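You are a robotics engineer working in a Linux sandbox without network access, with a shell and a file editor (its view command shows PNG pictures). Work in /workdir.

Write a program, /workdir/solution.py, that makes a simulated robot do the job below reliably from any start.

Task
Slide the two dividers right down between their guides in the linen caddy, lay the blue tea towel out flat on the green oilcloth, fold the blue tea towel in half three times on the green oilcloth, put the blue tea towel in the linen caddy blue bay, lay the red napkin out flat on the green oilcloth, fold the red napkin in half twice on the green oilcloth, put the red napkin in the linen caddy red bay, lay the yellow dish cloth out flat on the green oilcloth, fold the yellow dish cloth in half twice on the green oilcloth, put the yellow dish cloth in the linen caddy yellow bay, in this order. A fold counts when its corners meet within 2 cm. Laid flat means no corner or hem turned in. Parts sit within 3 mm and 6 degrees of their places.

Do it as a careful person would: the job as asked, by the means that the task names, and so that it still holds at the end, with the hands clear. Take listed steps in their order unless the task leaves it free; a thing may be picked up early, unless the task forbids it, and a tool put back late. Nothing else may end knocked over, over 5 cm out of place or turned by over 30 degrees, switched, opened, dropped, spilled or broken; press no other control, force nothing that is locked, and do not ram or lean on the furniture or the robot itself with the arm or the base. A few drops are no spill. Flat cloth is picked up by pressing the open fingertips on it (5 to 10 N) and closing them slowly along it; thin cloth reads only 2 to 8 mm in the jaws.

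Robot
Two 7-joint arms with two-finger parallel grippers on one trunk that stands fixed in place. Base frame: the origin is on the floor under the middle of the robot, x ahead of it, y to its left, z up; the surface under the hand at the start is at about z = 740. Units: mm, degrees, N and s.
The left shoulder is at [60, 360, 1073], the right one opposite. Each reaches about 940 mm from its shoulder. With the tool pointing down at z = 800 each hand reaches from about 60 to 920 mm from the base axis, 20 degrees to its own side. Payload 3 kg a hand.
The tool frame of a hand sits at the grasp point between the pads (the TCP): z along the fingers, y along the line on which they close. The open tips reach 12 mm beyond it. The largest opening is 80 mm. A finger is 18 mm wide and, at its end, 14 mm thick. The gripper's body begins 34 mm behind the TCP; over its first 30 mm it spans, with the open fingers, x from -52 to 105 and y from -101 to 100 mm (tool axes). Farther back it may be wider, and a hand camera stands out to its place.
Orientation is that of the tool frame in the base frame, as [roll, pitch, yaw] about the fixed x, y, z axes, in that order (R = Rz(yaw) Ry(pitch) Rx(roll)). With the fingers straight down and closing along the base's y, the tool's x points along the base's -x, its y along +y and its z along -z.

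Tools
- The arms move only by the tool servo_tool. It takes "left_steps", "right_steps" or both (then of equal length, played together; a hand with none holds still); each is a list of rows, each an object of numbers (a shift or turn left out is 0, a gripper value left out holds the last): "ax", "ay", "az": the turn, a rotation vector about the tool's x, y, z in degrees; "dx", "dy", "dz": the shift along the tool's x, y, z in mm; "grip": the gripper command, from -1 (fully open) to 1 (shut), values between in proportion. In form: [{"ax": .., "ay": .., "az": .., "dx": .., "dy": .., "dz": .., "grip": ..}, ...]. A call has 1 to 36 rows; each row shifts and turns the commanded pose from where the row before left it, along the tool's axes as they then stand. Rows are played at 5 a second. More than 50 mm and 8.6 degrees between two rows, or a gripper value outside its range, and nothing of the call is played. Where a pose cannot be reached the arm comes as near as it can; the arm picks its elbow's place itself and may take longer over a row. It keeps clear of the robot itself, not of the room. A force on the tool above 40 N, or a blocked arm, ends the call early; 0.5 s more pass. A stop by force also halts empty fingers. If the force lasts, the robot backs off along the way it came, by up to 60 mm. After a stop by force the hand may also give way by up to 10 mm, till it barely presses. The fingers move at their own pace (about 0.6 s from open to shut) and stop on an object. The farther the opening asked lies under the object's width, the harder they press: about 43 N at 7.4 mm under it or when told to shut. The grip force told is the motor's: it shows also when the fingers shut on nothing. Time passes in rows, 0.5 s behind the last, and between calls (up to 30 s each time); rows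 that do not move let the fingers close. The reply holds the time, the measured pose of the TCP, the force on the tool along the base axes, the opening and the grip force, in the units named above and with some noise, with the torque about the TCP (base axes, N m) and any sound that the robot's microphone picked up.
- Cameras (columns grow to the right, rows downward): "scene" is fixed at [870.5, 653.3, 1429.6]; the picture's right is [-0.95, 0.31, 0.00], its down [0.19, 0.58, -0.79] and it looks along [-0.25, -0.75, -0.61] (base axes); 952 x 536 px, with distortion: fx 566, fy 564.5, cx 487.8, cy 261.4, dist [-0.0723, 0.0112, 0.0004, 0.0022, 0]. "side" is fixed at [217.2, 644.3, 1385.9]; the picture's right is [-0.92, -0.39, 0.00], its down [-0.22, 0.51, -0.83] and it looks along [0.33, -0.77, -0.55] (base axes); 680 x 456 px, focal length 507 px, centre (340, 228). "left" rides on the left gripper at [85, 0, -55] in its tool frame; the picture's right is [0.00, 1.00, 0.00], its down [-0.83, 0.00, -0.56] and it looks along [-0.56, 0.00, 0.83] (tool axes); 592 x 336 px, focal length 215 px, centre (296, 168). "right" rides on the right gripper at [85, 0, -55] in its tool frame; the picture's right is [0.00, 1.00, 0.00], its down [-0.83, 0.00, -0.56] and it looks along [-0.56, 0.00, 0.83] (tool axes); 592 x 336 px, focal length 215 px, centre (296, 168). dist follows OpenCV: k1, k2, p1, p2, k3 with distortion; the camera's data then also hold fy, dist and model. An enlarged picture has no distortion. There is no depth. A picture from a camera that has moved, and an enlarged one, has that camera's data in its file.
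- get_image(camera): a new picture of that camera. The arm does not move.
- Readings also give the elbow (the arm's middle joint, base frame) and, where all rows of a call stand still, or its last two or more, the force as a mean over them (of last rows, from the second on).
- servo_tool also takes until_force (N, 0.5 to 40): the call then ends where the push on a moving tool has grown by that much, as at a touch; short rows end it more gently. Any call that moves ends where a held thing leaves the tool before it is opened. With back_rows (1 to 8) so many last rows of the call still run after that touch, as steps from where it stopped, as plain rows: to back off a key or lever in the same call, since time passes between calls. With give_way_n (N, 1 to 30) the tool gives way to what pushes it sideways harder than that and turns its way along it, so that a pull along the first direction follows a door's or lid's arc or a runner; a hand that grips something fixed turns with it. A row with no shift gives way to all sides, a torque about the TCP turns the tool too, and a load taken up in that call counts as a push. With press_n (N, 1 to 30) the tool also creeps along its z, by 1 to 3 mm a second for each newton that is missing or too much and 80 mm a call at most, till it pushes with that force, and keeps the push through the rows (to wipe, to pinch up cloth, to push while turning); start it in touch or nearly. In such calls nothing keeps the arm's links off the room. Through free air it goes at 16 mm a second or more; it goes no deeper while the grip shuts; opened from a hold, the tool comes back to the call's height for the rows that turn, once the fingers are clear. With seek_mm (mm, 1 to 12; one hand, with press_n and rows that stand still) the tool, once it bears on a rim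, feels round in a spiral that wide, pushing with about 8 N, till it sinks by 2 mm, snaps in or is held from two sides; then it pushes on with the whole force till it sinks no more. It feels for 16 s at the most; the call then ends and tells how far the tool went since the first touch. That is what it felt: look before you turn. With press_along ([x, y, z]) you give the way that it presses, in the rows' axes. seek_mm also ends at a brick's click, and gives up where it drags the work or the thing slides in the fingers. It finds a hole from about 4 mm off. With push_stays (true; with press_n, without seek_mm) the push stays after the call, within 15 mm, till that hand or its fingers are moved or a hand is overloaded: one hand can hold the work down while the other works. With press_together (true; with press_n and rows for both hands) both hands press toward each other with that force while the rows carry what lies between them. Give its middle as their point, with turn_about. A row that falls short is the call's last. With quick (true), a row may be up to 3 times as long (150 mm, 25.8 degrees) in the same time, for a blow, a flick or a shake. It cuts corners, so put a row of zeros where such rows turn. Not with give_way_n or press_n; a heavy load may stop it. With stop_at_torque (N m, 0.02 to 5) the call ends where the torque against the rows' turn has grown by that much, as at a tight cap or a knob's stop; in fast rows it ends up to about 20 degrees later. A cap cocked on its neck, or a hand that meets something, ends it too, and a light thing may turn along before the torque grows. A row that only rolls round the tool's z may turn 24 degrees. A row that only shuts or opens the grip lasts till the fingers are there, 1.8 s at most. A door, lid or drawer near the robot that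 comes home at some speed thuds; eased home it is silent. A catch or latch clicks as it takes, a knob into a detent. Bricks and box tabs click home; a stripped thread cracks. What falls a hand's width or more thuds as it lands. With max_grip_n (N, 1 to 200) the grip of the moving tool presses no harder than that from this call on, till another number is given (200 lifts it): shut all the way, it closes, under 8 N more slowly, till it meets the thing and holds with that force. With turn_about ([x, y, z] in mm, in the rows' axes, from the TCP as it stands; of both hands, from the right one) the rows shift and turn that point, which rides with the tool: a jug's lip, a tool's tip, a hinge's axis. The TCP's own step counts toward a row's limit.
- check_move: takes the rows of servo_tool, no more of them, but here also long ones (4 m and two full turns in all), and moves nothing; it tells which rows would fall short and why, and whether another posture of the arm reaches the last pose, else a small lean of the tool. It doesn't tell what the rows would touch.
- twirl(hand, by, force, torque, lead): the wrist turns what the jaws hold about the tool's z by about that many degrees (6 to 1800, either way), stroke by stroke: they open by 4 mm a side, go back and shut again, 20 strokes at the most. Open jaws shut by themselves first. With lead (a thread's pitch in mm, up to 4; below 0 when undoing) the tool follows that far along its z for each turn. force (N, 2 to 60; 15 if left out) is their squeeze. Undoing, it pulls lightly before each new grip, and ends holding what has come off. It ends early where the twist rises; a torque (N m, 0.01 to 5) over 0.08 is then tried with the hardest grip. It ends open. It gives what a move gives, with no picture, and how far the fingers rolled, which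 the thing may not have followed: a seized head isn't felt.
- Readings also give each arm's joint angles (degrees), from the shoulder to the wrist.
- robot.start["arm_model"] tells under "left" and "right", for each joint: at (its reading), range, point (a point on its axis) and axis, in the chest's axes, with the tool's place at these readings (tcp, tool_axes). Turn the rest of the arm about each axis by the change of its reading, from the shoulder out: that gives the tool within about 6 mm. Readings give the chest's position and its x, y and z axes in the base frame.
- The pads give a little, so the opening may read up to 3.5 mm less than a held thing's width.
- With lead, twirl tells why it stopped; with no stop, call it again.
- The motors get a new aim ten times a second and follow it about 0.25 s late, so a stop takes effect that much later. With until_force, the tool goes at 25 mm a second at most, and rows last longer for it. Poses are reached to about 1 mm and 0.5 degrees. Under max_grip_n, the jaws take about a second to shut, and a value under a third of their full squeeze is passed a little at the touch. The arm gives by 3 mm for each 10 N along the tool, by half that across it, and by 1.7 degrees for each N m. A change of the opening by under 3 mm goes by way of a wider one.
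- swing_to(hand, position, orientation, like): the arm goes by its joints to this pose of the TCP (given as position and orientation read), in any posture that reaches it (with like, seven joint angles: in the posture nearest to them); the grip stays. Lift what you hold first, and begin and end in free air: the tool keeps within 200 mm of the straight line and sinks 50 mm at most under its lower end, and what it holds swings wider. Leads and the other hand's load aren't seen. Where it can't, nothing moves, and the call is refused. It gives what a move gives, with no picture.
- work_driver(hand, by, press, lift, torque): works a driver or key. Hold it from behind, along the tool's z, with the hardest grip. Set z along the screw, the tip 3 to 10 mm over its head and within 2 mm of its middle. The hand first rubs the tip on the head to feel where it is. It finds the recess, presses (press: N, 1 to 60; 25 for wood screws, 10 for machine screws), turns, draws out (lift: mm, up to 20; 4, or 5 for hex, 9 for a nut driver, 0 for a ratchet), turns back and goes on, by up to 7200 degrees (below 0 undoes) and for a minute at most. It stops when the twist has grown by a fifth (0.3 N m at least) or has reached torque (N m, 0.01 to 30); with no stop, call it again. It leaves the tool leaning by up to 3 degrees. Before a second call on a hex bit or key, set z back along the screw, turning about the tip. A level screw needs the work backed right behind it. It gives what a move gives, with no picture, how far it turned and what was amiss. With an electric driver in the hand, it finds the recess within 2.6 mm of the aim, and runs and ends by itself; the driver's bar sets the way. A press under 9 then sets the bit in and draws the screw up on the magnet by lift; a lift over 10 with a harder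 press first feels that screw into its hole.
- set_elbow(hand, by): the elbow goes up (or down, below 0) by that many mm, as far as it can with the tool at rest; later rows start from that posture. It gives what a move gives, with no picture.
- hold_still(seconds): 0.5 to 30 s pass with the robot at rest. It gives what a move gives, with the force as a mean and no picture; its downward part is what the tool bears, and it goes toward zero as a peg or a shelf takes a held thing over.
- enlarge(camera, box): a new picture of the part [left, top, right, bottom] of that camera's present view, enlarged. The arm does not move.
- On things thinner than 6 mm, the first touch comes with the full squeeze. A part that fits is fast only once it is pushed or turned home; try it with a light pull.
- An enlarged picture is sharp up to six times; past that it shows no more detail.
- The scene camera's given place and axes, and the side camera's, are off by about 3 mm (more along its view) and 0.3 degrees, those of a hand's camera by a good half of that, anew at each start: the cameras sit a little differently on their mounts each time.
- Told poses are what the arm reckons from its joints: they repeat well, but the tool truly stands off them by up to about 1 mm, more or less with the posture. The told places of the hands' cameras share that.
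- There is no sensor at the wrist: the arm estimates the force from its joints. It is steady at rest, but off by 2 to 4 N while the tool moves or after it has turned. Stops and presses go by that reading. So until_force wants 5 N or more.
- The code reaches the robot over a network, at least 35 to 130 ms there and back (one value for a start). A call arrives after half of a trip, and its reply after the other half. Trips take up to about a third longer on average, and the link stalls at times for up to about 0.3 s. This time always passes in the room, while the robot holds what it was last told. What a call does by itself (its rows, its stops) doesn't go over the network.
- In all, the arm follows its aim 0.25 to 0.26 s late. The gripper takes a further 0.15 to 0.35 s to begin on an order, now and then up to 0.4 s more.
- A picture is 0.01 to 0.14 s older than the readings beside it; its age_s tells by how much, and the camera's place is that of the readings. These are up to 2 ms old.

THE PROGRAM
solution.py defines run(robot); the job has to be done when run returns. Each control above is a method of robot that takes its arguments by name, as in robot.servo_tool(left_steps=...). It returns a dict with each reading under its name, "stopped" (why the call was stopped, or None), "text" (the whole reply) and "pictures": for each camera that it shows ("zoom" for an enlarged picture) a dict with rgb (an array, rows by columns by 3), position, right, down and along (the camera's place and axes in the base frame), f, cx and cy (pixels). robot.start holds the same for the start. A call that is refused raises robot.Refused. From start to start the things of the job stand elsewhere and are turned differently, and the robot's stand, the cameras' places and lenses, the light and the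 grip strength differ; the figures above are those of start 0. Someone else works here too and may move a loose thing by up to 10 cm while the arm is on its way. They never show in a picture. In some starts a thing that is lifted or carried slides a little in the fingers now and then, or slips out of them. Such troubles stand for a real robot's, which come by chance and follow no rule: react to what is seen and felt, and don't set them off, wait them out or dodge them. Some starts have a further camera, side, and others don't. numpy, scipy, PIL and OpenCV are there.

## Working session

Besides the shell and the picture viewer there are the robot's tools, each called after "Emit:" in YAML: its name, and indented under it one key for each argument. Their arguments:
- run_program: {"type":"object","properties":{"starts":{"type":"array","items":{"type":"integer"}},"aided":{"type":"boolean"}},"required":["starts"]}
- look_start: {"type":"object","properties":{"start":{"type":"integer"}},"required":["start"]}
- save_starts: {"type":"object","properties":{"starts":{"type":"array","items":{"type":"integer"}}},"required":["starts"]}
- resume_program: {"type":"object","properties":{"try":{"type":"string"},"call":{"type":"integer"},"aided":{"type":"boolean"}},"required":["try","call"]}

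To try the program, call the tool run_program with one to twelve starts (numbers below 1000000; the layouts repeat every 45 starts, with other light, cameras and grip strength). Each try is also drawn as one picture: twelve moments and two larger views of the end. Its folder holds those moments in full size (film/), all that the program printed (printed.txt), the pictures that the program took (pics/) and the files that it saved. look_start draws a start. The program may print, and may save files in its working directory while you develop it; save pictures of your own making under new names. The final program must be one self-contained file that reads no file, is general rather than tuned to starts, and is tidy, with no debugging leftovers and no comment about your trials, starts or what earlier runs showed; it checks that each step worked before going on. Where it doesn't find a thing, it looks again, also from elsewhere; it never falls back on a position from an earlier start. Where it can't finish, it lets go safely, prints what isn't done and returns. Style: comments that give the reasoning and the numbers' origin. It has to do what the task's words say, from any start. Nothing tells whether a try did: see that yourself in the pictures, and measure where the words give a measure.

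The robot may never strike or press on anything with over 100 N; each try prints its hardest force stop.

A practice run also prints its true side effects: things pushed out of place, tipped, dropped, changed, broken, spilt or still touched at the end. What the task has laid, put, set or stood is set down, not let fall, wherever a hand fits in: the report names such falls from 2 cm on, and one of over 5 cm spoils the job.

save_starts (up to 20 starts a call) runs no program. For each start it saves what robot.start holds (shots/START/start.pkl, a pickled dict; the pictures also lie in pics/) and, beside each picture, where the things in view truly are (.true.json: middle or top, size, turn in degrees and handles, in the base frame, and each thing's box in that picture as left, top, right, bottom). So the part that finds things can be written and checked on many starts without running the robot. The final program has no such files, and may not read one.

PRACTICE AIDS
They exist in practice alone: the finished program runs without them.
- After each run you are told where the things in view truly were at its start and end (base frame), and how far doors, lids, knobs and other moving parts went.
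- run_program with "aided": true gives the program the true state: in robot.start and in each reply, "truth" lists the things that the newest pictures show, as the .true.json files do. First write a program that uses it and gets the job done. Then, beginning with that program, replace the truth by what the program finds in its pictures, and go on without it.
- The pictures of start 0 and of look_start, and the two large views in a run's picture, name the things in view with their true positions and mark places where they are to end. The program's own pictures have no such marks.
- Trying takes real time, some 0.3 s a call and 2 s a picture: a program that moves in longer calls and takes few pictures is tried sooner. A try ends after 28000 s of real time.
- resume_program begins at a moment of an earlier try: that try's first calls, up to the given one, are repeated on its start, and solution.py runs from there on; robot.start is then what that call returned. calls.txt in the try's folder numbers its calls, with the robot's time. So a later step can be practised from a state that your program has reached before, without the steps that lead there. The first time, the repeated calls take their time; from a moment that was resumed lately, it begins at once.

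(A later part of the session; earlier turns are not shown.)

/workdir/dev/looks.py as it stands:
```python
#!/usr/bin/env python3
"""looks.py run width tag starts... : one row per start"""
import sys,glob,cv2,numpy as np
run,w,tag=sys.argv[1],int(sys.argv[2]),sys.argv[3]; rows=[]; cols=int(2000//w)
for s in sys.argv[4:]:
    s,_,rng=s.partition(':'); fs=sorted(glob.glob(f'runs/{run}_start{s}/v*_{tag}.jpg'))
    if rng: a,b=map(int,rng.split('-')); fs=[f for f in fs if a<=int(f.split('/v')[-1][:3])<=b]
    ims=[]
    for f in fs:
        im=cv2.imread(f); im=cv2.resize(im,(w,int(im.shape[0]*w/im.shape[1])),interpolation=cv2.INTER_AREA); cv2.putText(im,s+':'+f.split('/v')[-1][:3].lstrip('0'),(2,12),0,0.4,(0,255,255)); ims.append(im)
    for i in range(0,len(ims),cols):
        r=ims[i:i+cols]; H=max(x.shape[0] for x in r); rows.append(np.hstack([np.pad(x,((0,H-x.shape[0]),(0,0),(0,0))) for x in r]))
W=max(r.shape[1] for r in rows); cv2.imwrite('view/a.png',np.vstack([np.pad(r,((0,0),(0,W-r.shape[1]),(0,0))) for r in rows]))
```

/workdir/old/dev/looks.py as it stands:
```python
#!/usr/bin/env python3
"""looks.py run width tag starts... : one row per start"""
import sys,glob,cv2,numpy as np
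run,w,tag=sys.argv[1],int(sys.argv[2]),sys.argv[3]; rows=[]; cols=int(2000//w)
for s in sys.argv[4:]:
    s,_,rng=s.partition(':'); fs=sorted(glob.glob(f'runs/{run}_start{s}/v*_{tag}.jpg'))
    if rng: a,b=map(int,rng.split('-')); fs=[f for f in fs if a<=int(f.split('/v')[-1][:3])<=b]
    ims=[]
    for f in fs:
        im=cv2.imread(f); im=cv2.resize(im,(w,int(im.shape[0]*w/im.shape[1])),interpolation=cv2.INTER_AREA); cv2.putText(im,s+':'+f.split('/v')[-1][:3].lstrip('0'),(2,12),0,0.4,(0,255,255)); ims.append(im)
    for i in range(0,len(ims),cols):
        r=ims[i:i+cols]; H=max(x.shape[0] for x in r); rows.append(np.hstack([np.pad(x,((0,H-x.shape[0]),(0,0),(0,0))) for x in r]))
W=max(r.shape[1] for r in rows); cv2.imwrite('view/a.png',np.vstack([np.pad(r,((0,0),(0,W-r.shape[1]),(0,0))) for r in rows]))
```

Emit:
resume_program:
  try: "041_start2"
  call: 82
  aided: true

```text
start 2: the program ran to its end; ended at 196 s after 35 calls; force stops 0; side effects: none; picture: runs/064_start2/film.png
truly, at the start (base frame, mm): divider middle [811.0, -151.0, 769.0], turned 84.0 degrees; divider middle [861.0, -156.0, 769.0], turned 84.0 degrees; blue tea towel middle [615.0, -114.0, 760.0], its own corners [[560.0, -213.0, 744.0], [562.0, -102.0, 741.0], [629.0, -16.0, 744.0], [755.0, -165.0, 744.0]], 24% lying open; green oilcloth top [571.0, -90.0, 740.0], turned 90.0 degrees; linen caddy blue bay top [476.0, -445.0, 746.0], turned 90.0 degrees; red napkin middle [495.0, 218.0, 762.0], its own corners [[505.0, 165.0, 741.0], [589.0, 242.0, 764.0], [503.0, 341.0, 741.0], [396.0, 175.0, 741.0]], 30% lying open; linen caddy red bay top [814.0, -445.0, 746.0], turned 90.0 degrees; yellow dish cloth middle [748.0, 254.0, 756.0], its own corners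 [[835.0, 309.0, 748.0], [780.0, 308.0, 742.0], [731.0, 193.0, 744.0], [767.0, 137.0, 750.0]], 29% lying open; linen caddy yellow bay top [636.0, -445.0, 746.0], turned 90.0 degrees; linen caddy middle [654.0, -445.0, 762.0], turned -90.0 degrees; green baguette pizza middle [566.0, 461.0, 761.0], turned 88.0 degrees; serving board middle [566.0, 495.0, 746.0], turned 90.0 degrees; red baguette pizza middle [566.0, 529.0, 761.0], turned 93.0 degrees; divider stand middle [836.0, -154.0, 750.0], turned 84.0 degrees
truly, at the end (base frame, mm): divider middle [811.0, -151.0, 769.0], turned 84.0 degrees; divider middle [861.0, -156.0, 769.0], turned 84.0 degrees; blue tea towel middle [693.0, -432.0, 773.0], its own corners [[665.0, -505.0, 747.0], [632.0, -417.0, 747.0], [706.0, -440.0, 747.0], [760.0, -506.0, 747.0]], 19% lying open; green oilcloth top [571.0, -90.0, 740.0], turned 90.0 degrees; linen caddy blue bay top [476.0, -445.0, 746.0], turned 90.0 degrees; red napkin middle [495.0, 218.0, 762.0], its own corners [[505.0, 165.0, 741.0], [589.0, 242.0, 764.0], [503.0, 341.0, 741.0], [396.0, 175.0, 741.0]], 30% lying open; linen caddy red bay top [814.0, -445.0, 746.0], turned 90.0 degrees; yellow dish cloth middle [467.0, -437.0, 751.0], its own corners [[409.0, -381.0, 754.0], [409.0, -380.0, 747.0], [414.0, -385.0, 777.0], [404.0, -387.0, 771.0]], 26% lying open; linen caddy yellow bay top [636.0, -445.0, 746.0], turned 90.0 degrees; linen caddy middle [654.0, -445.0, 762.0], turned -90.0 degrees; green baguette pizza middle [566.0, 461.0, 761.0], turned 88.0 degrees; serving board middle [566.0, 495.0, 746.0], turned 90.0 degrees; red baguette pizza middle [566.0, 529.0, 761.0], turned 93.0 degrees
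```

```bash
cd /workdir && cat runs/064_start2/log.txt | cut -c1-200 | sed 's/^\[[^]]*\] //'; python3 dev/looks.py 064 333 '*' 2; grep '"stow"' runs/064_start2/rec.jsonl | cut -c1-900
```

```text
look 1 0.51 own [[493,-232,746],[494,-233,741],[493,23,741],[492,15,747]] open 0.51 top 752.0
act slide  [1. 0. 3. 2.]
bear ['z2.5 lack0.5 f4.4']
look 5 0.26 own [[586,-119,744],[586,-119,741],[597,-115,754],[603,-117,741]] open 0.27 top 763.0
fold 2 [0, 6, 12, 12, 17, 17] 0.51
act slide  [5. 3. 4. 4.]
bear ['z5.2 lack0.8 f3.2']
elbow right [-10.9, -15.7, 15.7, 148.2, -24.5, 51.2, -69.5]
stow [0, 6, 12, 12, 17, 17] [1, 6, 7, 8, 9, 10] 8370
Traceback (most recent call last):
  File "solution.py", line 2331, in run
    try: main(robot)
         ~~~~^^^^^^^
  File "solution.py", line 2329, in main
    body(b,a,sp,fo)
    ~~~~^^^^^^^^^^^
  File "solution.py", line 2340, in body
    s=b.look(cloth); s=fo.fold(cloth,s,1); fo.stow(cloth,s); b.withdraw()
                                           ~~~~~~~^^^^^^^^^
  File "solution.py", line 2295, in stow
    raise Trouble(f"the {cloth.name} hangs out of its bay")
<run_path>.Trouble: the yellow dish cloth hangs out of its bay

{"kind": "stow", "call": 35, "t": 195.8, "pic": 12, "name": "yellow", "opt": {"share": 0.3, "act": "slide", "slid": [[358.0, 18.0, 745.0], [357.0, 18.0, 741.0], [347.0, 15.0, 751.0], [342.0, 15.0, 736.0]], "edge": 356.0, "hold": [337.0, -22.094522990977364], "reach": 130.4002045435524, "low": -13, "high": 4, "gaps": [3.8], "shut": [[358.0, 17.0, 757.0], [352.0, 15.0, 750.0], [365.0, 12.0, 774.0], [347.0, 13.0, 769.0]], "up": [[446.0, 16.0, 941.0], [433.0, 10.0, 939.0], [462.0, 6.0, 955.0], [440.0, 11.0, 957.0]], "upgap": 3.8, "laid": [[440.0, -381.0, 778.0], [430.0, -384.0, 774.0], [455.0, -388.0, 790.0], [434.0,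 -385.0, 792.0]]}, "before": [[586.0, -119.0, 744.0], [586.0, -119.0, 741.0], [597.0, -115.0, 754.0], [603.0, -117.0, 741.0]], "after": [[409.0, -381.0, 754.0], [409.0, -380.0, 747.0], [414.0, -385.0, 777.0], [404.0, -387.0, 771.0]], "errs0": [0, 6, 12, 12, 17, 17], "errs": [1, 6
```

```bash
cd /workdir; wc -l src/*.py; cat src/65_fold.py
```

```text
   116 src/10_head.py
   201 src/20_arms.py
   139 src/30_vision.py
   171 src/40_shape.py
   261 src/50_bench.py
   445 src/52_caddy.py
   237 src/55_pinch.py
   408 src/60_spread.py
   237 src/65_fold.py
    26 src/80_job.py
  2241 total

# ---------------------------------------------------------------------------------------------
# Folding, and putting away
# ---------------------------------------------------------------------------------------------

class Folder(Pincher):
    """The first fold is made by pinching its crease and lifting till the halves hang side by side:
    so they come out even by themselves. Such a pinch loses the lower layers of a folded cloth, so
    for the later folds one end is slid over the table's edge, clamped flat and turned like a page."""

    # ----- the first fold

    def crease(self, frame, sides, jaws):
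        """The best way to pinch the line from the middle of one of these sides to the opposite one.
        Upright fingers slip least, so they lean only as far as the wrists need room."""
        found = []
        for side, splay in itertools.product(sides, (-12, -7, 0, 4, 7, 10, 14)):
            ends = [frame.along(k, [0.5])[0] - frame.normals[k] * 17 for k in (side, (side + 2) % 4)]
            for left, right in (ends, ends[::-1]):
                span = Span((left + right) / 2, wrap(heading(left - right), 90), dist(left, right), splay)
                stances = each(facing(span, TOUCH), lambda stance: skimming(stance, jaws, LAYER))
                room = room_between(stances)
                if room > 5 and all(self.bench.fits(hand, stance) for hand, stance in stances.items()):
                    found.append((min(room, 12) - 0.7 * abs(splay) - 0.05 * abs(span.line - 90), span, stances))
        if not found:
            raise Trouble("the crease is out of reach")
        return max(found, key=lambda way: way[0])[1:]

    def take_up(self, stances, jaws):
        grasps = each(stances, lambda stance: Grasp(stance, jaws, 0, 0))
        dbg_draw(grasps, 'M')                                                               #DBG
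        self.swoop(stances, jaws)
        self.close(grasps, jaws, 10)
        D.opt['gaps'] = [self.arms.gap(h) for h in stances]; D.opt['shut'] = own(D.last[1].name)   #DBG
        if not all(map(self.holding, stances)):
            self.undo(grasps, jaws)
            return False
        return True

    def draw_on(self, span, hanging, end):
        """Lifts what the hands hold, lowers its hems behind the table's edge and trails it on
        till its middle lies at `end`."""
        top = TOUCH + hanging + 22
        self.arms.glide(facing(span, top), 0.8 + hanging / 200)
        D.opt.update(up=own(D.last[1].name), upgap=[self.arms.gap(h) for h in HANDS])       #DBG
        square = span._replace(line=90.0)
        legs = self.over_edge(lambda x, z, back: facing(square._replace(centre=vec(x, end[1])), z, back), top, TOUCH + 34, hanging, 18)
        brink, back = vec(self.bench.table_edge - 28, end[1]), -legs.pop(0)[0]["right"].lean[0]
        self.arms.trace(lambda share: facing(span._replace(centre=span.centre + (brink - span.centre) * share,
                                                           line=span.line + (90 - span.line) * share), top, back * share),
                        1.5 + abs(90 - span.line) / 60)
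        legs.append((facing(square._replace(centre=end + (hanging / 2, 0)), TOUCH + 18, 18), 130))
        self.arms.follow(self.arms.route(legs))
        D.opt['laid'] = own(D.last[1].name)                                                 #DBG
        if not all(map(self.holding, HANDS)):
            raise Trouble("the cloth slipped out")

    def halve(self, cloth, frame):
        """Halves the cloth's width, and leaves it as a strip that runs from left to right."""
        jaws = 46
        sides = [k for k in (FAR, LEFT) if frame.lengths[k] < 1.15 * cloth.width]
        span, stances = self.crease(frame, sides, jaws)
        if not self.take_up(stances, jaws):
            return False
        self.draw_on(span, cloth.width / 2 - (jaws / 2 - 5), self.bench.middle + (-10, -15 if cloth.folds == 3 else 0))
        self.arms.grip(HANDS, [60])
        self.arms.move(each(self.arms.stances(), lambda stance: stance.moved(UP * 60)), speed=150)
        return True

    # ----- the later folds

    def lane(self, length):
        """The y along which a stack of this length is handled: well in the right hand's reach, and
        to the left of the stand if it would reach that."""
        middle, stand = self.bench.middle, self.bench.stand
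        y = max(middle[1], -50.0)
        if self.bench.table_edge + length > stand[0] - 75:
            y = max(y, min(stand[1] + 150, middle[1] + 155))
        return y

    def slide(self, frame, side, share, layers):
        """Presses both finger tips on the stack, and turns and slides it till one side stands out
        over the table's edge. All layers follow. Returns where the hold, that share along the
        side, then lies, and how far the stack reaches from there."""
        normal, length = frame.normals[side], (frame.lengths[side - 1] + frame.lengths[side - 3]) / 2
        hold = frame.along(side, [share])[0]
        hold = hold - normal * min(frame.missing([hold])[0], 8)
        reach = (hold - frame.along((side + 2) % 4, [1 - share])[0]) @ normal
        turn = wrap(180 - heading(normal), 30)
        offset = turned(hold - frame.centre, turn)
        goal = vec(self.bench.table_edge - OVERHANG - offset[0], self.lane(length))
        # It turns where its corners sweep clear of the stand, the caddy and the other cloths.
        pivot = frame.centre
        if abs(turn) > 30:
            pivot = vec(min(pivot[0], self.bench.middle[0] + 175 - dist(frame.corners[0], pivot)), self.bench.middle[1] - 5)
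        jaws = min(80.0, frame.lengths.min() - 42)
        yaw = wrap(heading(normal), heading(outward("right", pivot)) + 35 - turn / 2, 90)

        def touching(xy, angle):
            return skimming(eased_reach("right", Stance(at(xy, TOUCH), yaw + angle)), jaws, 0.75 * layers * LAYER)

        start = touching(frame.centre, 0)
        dbg_draw({'right': start}, 'slide')                                                 #DBG
        self.arms.follow(self.arms.route([({"right": start.moved(UP * 90), "left": self.bench.aside("left")}, 550),
                                          ({"right": start.moved(UP * 30)}, 300), ({"right": start}, 80)]), jaws)
        self.bear_down({"right": start}, jaws, 7)
        depth = UP * (self.arms.stance("right").spot[2] - start.spot[2] - GIVE * 7)
        steps = np.linspace(0, 1, 2 + int(max(abs(turn) / 13, dist(pivot, frame.centre) / 25)))[1:]
        track = [touching(frame.centre + (pivot - frame.centre) * step, turn * step) for step in eased(steps)]
        track += [touching(pivot + (goal - pivot) * step, turn) for step in eased(np.linspace(0, 1, 4 + int(dist(goal, pivot) / 30))[1:])]
        self.arms.follow({"right": [stance.moved(depth) for stance in track + track[-1:]]}, jaws)
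        D.opt.update(slid=own(D.last[1].name), edge=self.bench.table_edge, hold=goal + offset, reach=reach)   #DBG
        return goal + offset, reach

    @staticmethod
    def tipped(tips, pitch):
        """The right hand with the middle between its finger tips here, and its jaws along x."""
        return Stance(tips, 90, (pitch, 0)).drawn_back(12)

    def clamp(self, hem, layers):
        """The lower finger goes down beside the table's edge and lifts the overhanging hems on its
        pad; then the upper one comes down on them. Nothing buckles, so no layer shifts. At a steeper
        pitch than 21 degrees, the hand's body would meet the plate on which the arms stand."""
        pitch, thickness = 21.0, layers * LAYER
        across = vec(math.cos(math.radians(pitch)), 0, math.sin(math.radians(pitch)))

        def lower_tip(x, z, gap=80.0):
            return self.tipped(vec(self.bench.table_edge + x, hem[1], TABLE + z) + across * gap / 2, pitch)

        low, high = opt('low', -13), opt('high', *HIGH) + thickness
        entry = lower_tip(-OVERHANG - 6, low)
        self.arms.follow(self.arms.route([({"right": stance}, speed) for stance, speed in (
            (self.arms.stance("right").moved(UP * 45), 200), (entry.drawn_back(70), 300), (entry, 100),
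            (lower_tip(-10, low), 40), (lower_tip(-5, 1), 40), (lower_tip(0, high), 40))]), 80)
        prof(self.bench)                                                                    #DBG
        gaps = [66, 54, 42, 30, 20, 10, 0, 0, 0]
        self.arms.follow({"right": [lower_tip(0, high, max(gap + 8, thickness)) for gap in gaps]}, gaps)
        D.opt['gaps'] = [self.arms.gap('right')]; D.opt['shut'] = own(D.last[1].name); prof(self.bench)   #DBG
        if self.arms.gap("right") > LEAST[layers]:
            return True
        self.arms.grip(["right"], [60])
        self.arms.move({"right": self.arms.stance("right").moved(vec(-15, 0, 60))}, speed=150)
        return False

    def turn_page(self, frame, layers):
        """Carries one end over to the other, on a way flatter than a circle so that the lower half
        stays down. Loose corners would flop over, so the strip is held close to them."""
        side = LEFT if frame.lengths[FAR] > frame.lengths[LEFT] else NEAR
        hem, reach = self.slide(frame, side, opt('share', *SHARE[layers]), layers)
        if not self.clamp(hem, layers):
            return False
        start = self.arms.stance("right").carry([0, 0, 12])
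        end = vec(hem[0] + reach - opt('short', *SHORT[layers]), hem[1], TABLE + 14 + 2 * layers * LAYER)
        rise = 0.35 * dist(start, end)
        self.arms.trace(lambda share: {"right": eased_reach("right", self.tipped(
            start + (end - start) * (1 - math.cos(math.pi * share)) / 2 + UP * rise * math.sin(math.pi * share),
            np.interp(share, (0, 0.6, 1), (21, 15, -12))))}, 2.6)
        D.opt['laid'] = own(D.last[1].name); prof(self.bench)                               #DBG
        if not self.holding("right"):
            raise Trouble("the cloth slipped out")
        # The finger on the far side gives way, and the other sweeps the end down.
        held = self.arms.stance("right")
        self.arms.follow({"right": [held.moved(vec(x, 0, z)) for x, z in ((6, 1), (14, 3), (22, 4), (26, 4), (40, 2), (54, 2), (58, 30), (58, 60))]},
                         [14, 30, 44, 50, 50, 50, 50, 50])
        D.opt['turned'] = own(D.last[1].name)                                               #DBG
        return True

    def bring_in(self, cloth):
        """Slides a stack that stands out over the table's edge back to where all of it is seen."""
        sight = self.bench.look(cloth)
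        if sight and sight.ring[:, 0].min() < self.bench.table_edge + 5:
            start = skimming(eased_reach("right", Stance(at(sight.grid.xy[sight.mask].mean(0), TOUCH))), 60, LAYER)
            self.arms.move({"right": start.moved(UP * 90), "left": self.bench.aside("left")}, {"right": start.moved(UP * 35)}, gap=60)
            self.arms.feel("right", start, 6)
            self.arms.glide({"right": self.arms.stance("right").moved(vec(60, 0, -1.5))}, 1.0)
            sight = self.bench.look(cloth)
        if sight is None:
            raise Trouble(f"the {cloth.name} was lost from sight")
        return sight

    def fold(self, cloth, sight, first=0):
        """Makes all folds, and returns the sight of the bundle."""
        for count in range(first, cloth.folds):
            area = sight.area
            for _ in range(3):
                frame = Frame(sight.ring)
                D.frame = frame; before = own(cloth.name)                                   #DBG
                done = self.turn_page(frame, 2 ** count) if count else self.halve(cloth, frame)
                o = dict(D.opt)                                                             #DBG
                sight = self.bring_in(cloth)
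                dbg_fold(self.bench, cloth, sight, frame, 2 ** count, o, before, area)      #DBG
                if done:
                    break
            if not 0.4 < sight.area / area < 0.64:
                dbg_draw({}, 'bad')                                                         #DBG
                raise Trouble(f"a fold of the {cloth.name} came out uneven")
        return sight

    # ----- putting away

    def stow(self, cloth, sight):
        """Takes the bundle by its hems, which keeps its corners together, sets the crease down at the
        bay's far end and lays the rest back from there."""
        (bay, _, room), layers = self.bench.bays[cloth.colour], 2 ** cloth.folds
        frame = Frame(sight.ring)
        D.frame = frame; before = own(cloth.name)                                           #DBG
        share = opt('share', *SHARE['stow'])
        hem, length = self.slide(frame, FAR, share, layers)
        if not self.clamp(hem, layers):
            return False
        y = bay[1] + (0.5 - share) * frame.lengths[FAR]
        # The hanging bundle is 35 to 45 mm thick, and a bay 20 mm longer than its paint.
        first = bay[0] + min(length / 2 + 3, room / 2 - 16)
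        last, high, low = first - length + 36, self.bench.HIGH_EDGE + length + 10, FLOOR + 20 + layers * LAYER

        def placed(x, y, z):
            return {"right": eased_reach("right", self.tipped(vec(x, y, z), 0))}

        self.arms.glide(placed(hem[0] + 110, hem[1], high), 1.6)
        sideshot(self.bench, 'right', length); D.opt['up'] = own(cloth.name); D.opt['upgap'] = self.arms.gap('right')   #DBG
        self.arms.glide(placed(first, y, high), 2.0)
        top = FLOOR + length - 12
        self.arms.glide(placed(first, y, top + 8), 1.0)
        self.arms.trace(lambda share: placed(first + (last - first) * math.sin(share * math.pi / 2), y, low + (top - low)
                                             * math.cos(share * math.pi / 2) * (1 - 0.3 * math.sin(share * math.pi))), 1.8)
        D.opt['laid'] = own(cloth.name); prof(self.bench)                                   #DBG
        if not self.holding("right"):
            raise Trouble("the cloth slipped out")
        held = self.arms.stance("right")
        self.arms.follow({"right": [eased_reach("right", held.moved(UP * z)) for z in (0, 0, 0, 0, 15, 40, 70)]}, 44)
        astray = self.bench.astray_in_caddy(cloth)[1].sum()
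        dbg_stow(self.bench, cloth, bay, before, astray)                                    #DBG
        if astray > 1500:
            raise Trouble(f"the {cloth.name} hangs out of its bay")
        return True

OVERHANG = 19.0; HIGH=(4,10); LEAST={2:2.2,4:2.6,8:3}; SHARE = {2: (0.72,), 4: (0.5,), 'stow': (0.3,0.42)}; SHORT = {2: (24,), 4: (30,)}
```

```bash
cd /workdir; cat src/80_job.py; cat dev/e20.py; cat dev/dbg.py; cat dev/bx.sh
```

```text
# ---------------------------------------------------------------------------------------------
# The job
# ---------------------------------------------------------------------------------------------

def put_away(bench, cloth, attempts=8):
    """Lays one cloth flat, folds it and stows it; whatever spoils a fold starts it over."""
    spreader, folder = Spreader(bench), Folder(bench)
    for _ in range(attempts):
        sight = spreader.lay_flat(cloth, ROUNDS)
        rec('flat', name=cloth.colour)                                                      #DBG
        folded = False
        try:
            folder.fold(cloth, sight)
            folded = True
            for _ in range(3):
                bench.find_bays([cloth.colour])
                if folder.stow(cloth, folder.bring_in(cloth)):
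                    return
        except Trouble as trouble:
            say('REDO', trouble); rec('redo', name=cloth.colour, why=str(trouble), opt=D.opt)   #DBG
            folder.let_go(cloth)
            if folded:
                spreader.rescue(cloth)
    raise Trouble(f"the {cloth.name} could not be folded neatly")
def stash(b,sp,cloth):
    a=b.arms; b.withdraw(); s=b.see(cloth)
    if s is None: return
    c=s.grid.xy[s.mask].mean(0); a.move({'left':b.aside('left')}); s=Stance(at(c,760)); g={'right':Grasp(s,80,0,0)}; sp.approach(g,80); sp.close(g,80,8)
    q=b.bays[cloth.colour][0]; E=lambda z:{'right':eased_reach('right',Stance(at(q,z)))}; a.move({'right':s.level(1080)},E(1080),E(850)); a.grip(['right'],[80])
def main(robot):
    b=Bench(robot); sp=Spreader(b); D.truth=robot.start.get('truth'); b.find_oilcloth(); say('oil',b.middle,b.half,b.white)
    b.arms.move({'left':b.aside('left')}); b.find_bays(); Fitter(b).fit_both(); say('DONE dividers')
    for cloth in CLOTHS:
        try:
            if D.t>TMAX: break
            put_away(b,cloth,ATT)
        except Exception as e:
            say('GIVEUP',e if isinstance(e,Trouble) else traceback.format_exc()); rec('giveup',name=cloth.colour,why=str(e),opt=D.opt)
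            try: sp.let_go(cloth); stash(b,sp,cloth)
            except Trouble as e: say('STASH',e); sp.let_go(cloth)
    b.withdraw()
TMAX=900; D.cut=1050; ROUNDS=24; ATT=2
def run(robot):
    try: main(robot)
    except Cut: say('CUT')
    except Exception: say(traceback.format_exc())
import os, re, time, json, pickle, traceback
np.set_printoptions(precision=1,suppress=True,linewidth=200)
class Cut(BaseException): pass
class D:
    cut=1e9
    truth=None; t0=time.time(); k=0; t=0; n=0; log=None; opt={}; last=None; frame=None
    start=int((re.findall(r'start(\d+)',os.getcwd()) or [0])[-1]); rng=np.random.default_rng([start,int((re.findall(r'runs/(\d+)',os.getcwd()) or [0])[-1])])
def say(*a):
    if D.log is None: D.log=open('log.txt','w',buffering=1)
    print(f'[{D.n} t={D.t:.0f} r={time.time()-D.t0:.0f}]',*a,file=D.log)
def rec(kind,**k):
    with open('rec.jsonl','a') as f: f.write(json.dumps(dict(kind=kind,call=D.n,t=D.t,pic=D.k,**k),default=lambda x:np.asarray(x).tolist())+'\n')
def opt(key,*values):
    D.opt[key]=values[D.rng.integers(len(values))]; return D.opt[key]
def dbg_call(arms,tool,reply):
    D.n+=1; D.t=reply.get('time_s',D.t)
    if 'truth' in reply: D.truth=reply['truth']
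    if D.t>D.cut: raise Cut()
    s=reply.get('stopped')
    if tool=='servo_tool': print(D.n,round(D.t,1),*[reply[h+k] for h in HANDS for k in ('_finger_gap','_grasp_force')],(s or '')[:70],file=open('grip.txt','a'))
    if s and 'as much as' not in s: say('STOP',tool,re.sub(r'stopped in |; the comm.*|\(the readings.*','',s)[:110],*[np.round(reply.get(h+k)).astype(int).tolist() for h in HANDS for k in ('_position','_joint angles')])
    if tool=='servo_tool':
        for k,v in reply.items():
            if 'short' in k or 'sound' in k or 'heard' in k: say('NOTE',k,str(v)[:160])
def thing(name):
    t=[t for t in D.truth or [] if t['name']==name]; return t[0] if t else None
def own(name):
    t=thing(name); return np.zeros((0,3)) if t is None else np.array(t['own_corners'])
def tell(name):
    t=thing(name)
    return '' if t is None else f"own {[[int(x) for x in c] for c in t['own_corners']]} open {t['lies_open']} top {t['top_z']}".replace(', ',',')
def snap(tag,rgb):
    D.k+=1; cv2.imwrite(f'v{D.k:03d}_{tag}.jpg',np.ascontiguousarray(rgb[:,:,::-1]),[cv2.IMWRITE_JPEG_QUALITY,90])
def dbg_sight(bench,cloth,sight,plans):
    D.last=(bench,cloth,sight,plans,thing(cloth.name)); D.frame=None; share=sight.area/cloth.length/cloth.width
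    say('look',D.k+1,f'{share:.2f}',tell(cloth.name)); rec('look',name=cloth.colour,share=share,truth=thing(cloth.name),opt=D.opt); D.opt={}
def dbg_frame(frame,flaws):
    D.frame=frame; rec('frame',lengths=frame.lengths,corners=frame.corners,missing=frame.missing(frame.corners),dents=[frame.dent(k)[0] for k in range(4)],skew=frame.skew,flaws=len(flaws))
def dbg_draw(grasps,text,strokes=()):
    bench,cloth,s,plans,truth=D.last; g=s.grid; im=plans[0].copy(); px=lambda q:tuple(int(x) for x in g.cells(q[:2])[::-1]); D.opt['act']=text; say('act',text,D.opt.get('stands',''),np.round(D.frame.missing(D.frame.corners)) if D.frame else '')
    cv2.polylines(im,[np.int32([px(q) for q in s.ring])],True,(255,255,0),1)
    if D.frame is not None: cv2.polylines(im,[np.int32([px(q) for q in D.frame.corners])],True,(255,255,255),1)
    else:
        for v in s.vertices: cv2.putText(im,f'{v.angle:.0f}',px(v.xy-inward(v)*16+vec(5,-10)),0,0.6,(255,255,255) if squareness(v)<0.5 else (0,255,0),1+(squareness(v)>0.5))
    for c in truth['own_corners'] if truth else []: cv2.circle(im,px(c),5,(0,255,255) if c[2]<747 else (255,128,0),-1)
    for h,p in grasps.items():
        p=getattr(p,'stance',p); d=left_of(toward(p.yaw)); cv2.line(im,px(p.xy-d*20),px(p.xy+d*20),(255,0,255) if h=='left' else (255,0,0),4)
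    for f in strokes: cv2.arrowedLine(im,px(f[-2]),px(f[-1]),(0,255,0),2)
    cv2.putText(im,f'{s.area/cloth.length/cloth.width:.2f} {text}',(150,26),0,0.9,(255,255,255),2); snap('look',im)
    pickle.dump(dict(plans=[cv2.imencode('.jpg',p,[1,95])[1] for p in plans],ring=s.ring,origin=g.origin,truth=truth,O=bench.middle,name=cloth.name),open(f'look{D.k:03d}.pkl','wb'))
def closeup(b,sight,tag):
    lo,hi=sight.ring.min(0)-15,sight.ring.max(0)+15
    for h in HANDS: snap(tag,b.zoom(h,[[x,y,745] for x in (lo[0],hi[0]) for y in (lo[1],hi[1])]).rgb)
def tipshot(b,hands):
    for h in hands: snap('t',b.arms.call('enlarge',camera=h,box=[146,120,446,290])['pictures']['zoom']['rgb'])
def errs(c): return [round(x) for x in sorted(dist(c[i,:2],c[j,:2]) for i,j in itertools.combinations(range(4),2))] if len(c) else []
def sideshot(b,hand,hanging):
    p=b.arms.stance(hand).spot; snap('s',b.zoom(OTHER[hand],[p+(x,y,z) for x in (-70,70) for y in (-70,70) for z in (0,-hanging-30)]).rgb)
def dbg_fold(b,cloth,sight,F,layers,o,before,a0):
    G=Frame(sight.ring); D.frame=G; closeup(b,sight,'f'); c=own(cloth.name)
    rec('fold',name=cloth.colour,layers=layers,opt=o,before=before,after=c,errs=errs(c),l0=F.lengths,l1=G.lengths,c0=F.corners,c1=G.corners,ratio=sight.area/a0,missing=G.missing(G.corners),top=thing(cloth.name)['top_z'])
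    say('fold',layers,errs(c),round(sight.area/a0,2))
def dbg_stow(b,cloth,bay,before,astray):
    o=dict(D.opt); c=own(cloth.name)
    rec('stow',name=cloth.colour,opt=o,before=before,after=c,errs0=errs(before),errs=errs(c),bay=bay,truth=thing(cloth.name),astray=astray); say('stow',errs(before),errs(c),astray)
def dbg_turned(b,F):
    p=F.along(RIGHT,[0.5])[0]; snap('u',b.zoom('left',[[p[0]+x,p[1]+y,755] for x in (-100,100) for y in (-30,150)]).rgb); D.opt['preswept']=own(D.last[1].name); D.opt['pretop']=thing(D.last[1].name)['top_z']
def prof(b,h='right'): snap('t',b.arms.call('enlarge',camera=h,box=[116,90,476,295])['pictures']['zoom']['rgb'])
def dividers(): return [t for t in D.truth or [] if t['name']=='divider']
def dbg_stray(pictures,evidence,pose,score,area):
    ims=[]
    for p,e in zip(pictures,evidence):
        im=p.rgb.copy(); m=p.silhouette(block(pose[:3],(93,23,3),*pose[3:])); im[m&~(cv2.erode(m.astype(np.uint8),disc(1))>0)]=(0,255,0); ims.append(np.vstack([im,np.dstack([np.uint8(127+127*e)]*3)]))
    snap('y',np.hstack(ims)); t=min(dividers(),key=lambda t:dist(t['centre'],pose[:3]),default=None)
    say('stray',D.k,pose,f'{score:.0f}/{area:.0f}={score/max(area,1):.2f}',t and (np.round(t['centre']),t.get('size'),t.get('turn_deg',t.get('turn'))))
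    pickle.dump(dict(p=[(p.__dict__) for p in pictures],e=evidence),open(f'stray{D.k:03d}.pkl','wb'))
D.drops=0
def dbg_drop(f,legs,view):
    if D.drops<=0 or getattr(D,'dropped',None)==len(f.filled): return
    if not legs or D.rng.random()<0.55:
        D.drops-=1; D.dropped=len(f.filled); tr=f.arms.route(legs+[({'right':view},200)])['right']; k=D.rng.integers(3 if legs else 0,len(tr)); say('DROP at',tr[k].spot)
        f.arms.play({'right':tr[:k+2]},[0]*k+[22]*len(tr[k:k+2])); raise Trouble('dropped on purpose')
D.shots=0
#!/bin/bash
cd /workdir; cat src/10_head.py dev/dbg.py src/[2-8]*.py "$@" > solution.py; python3 -m py_compile solution.py; date
```

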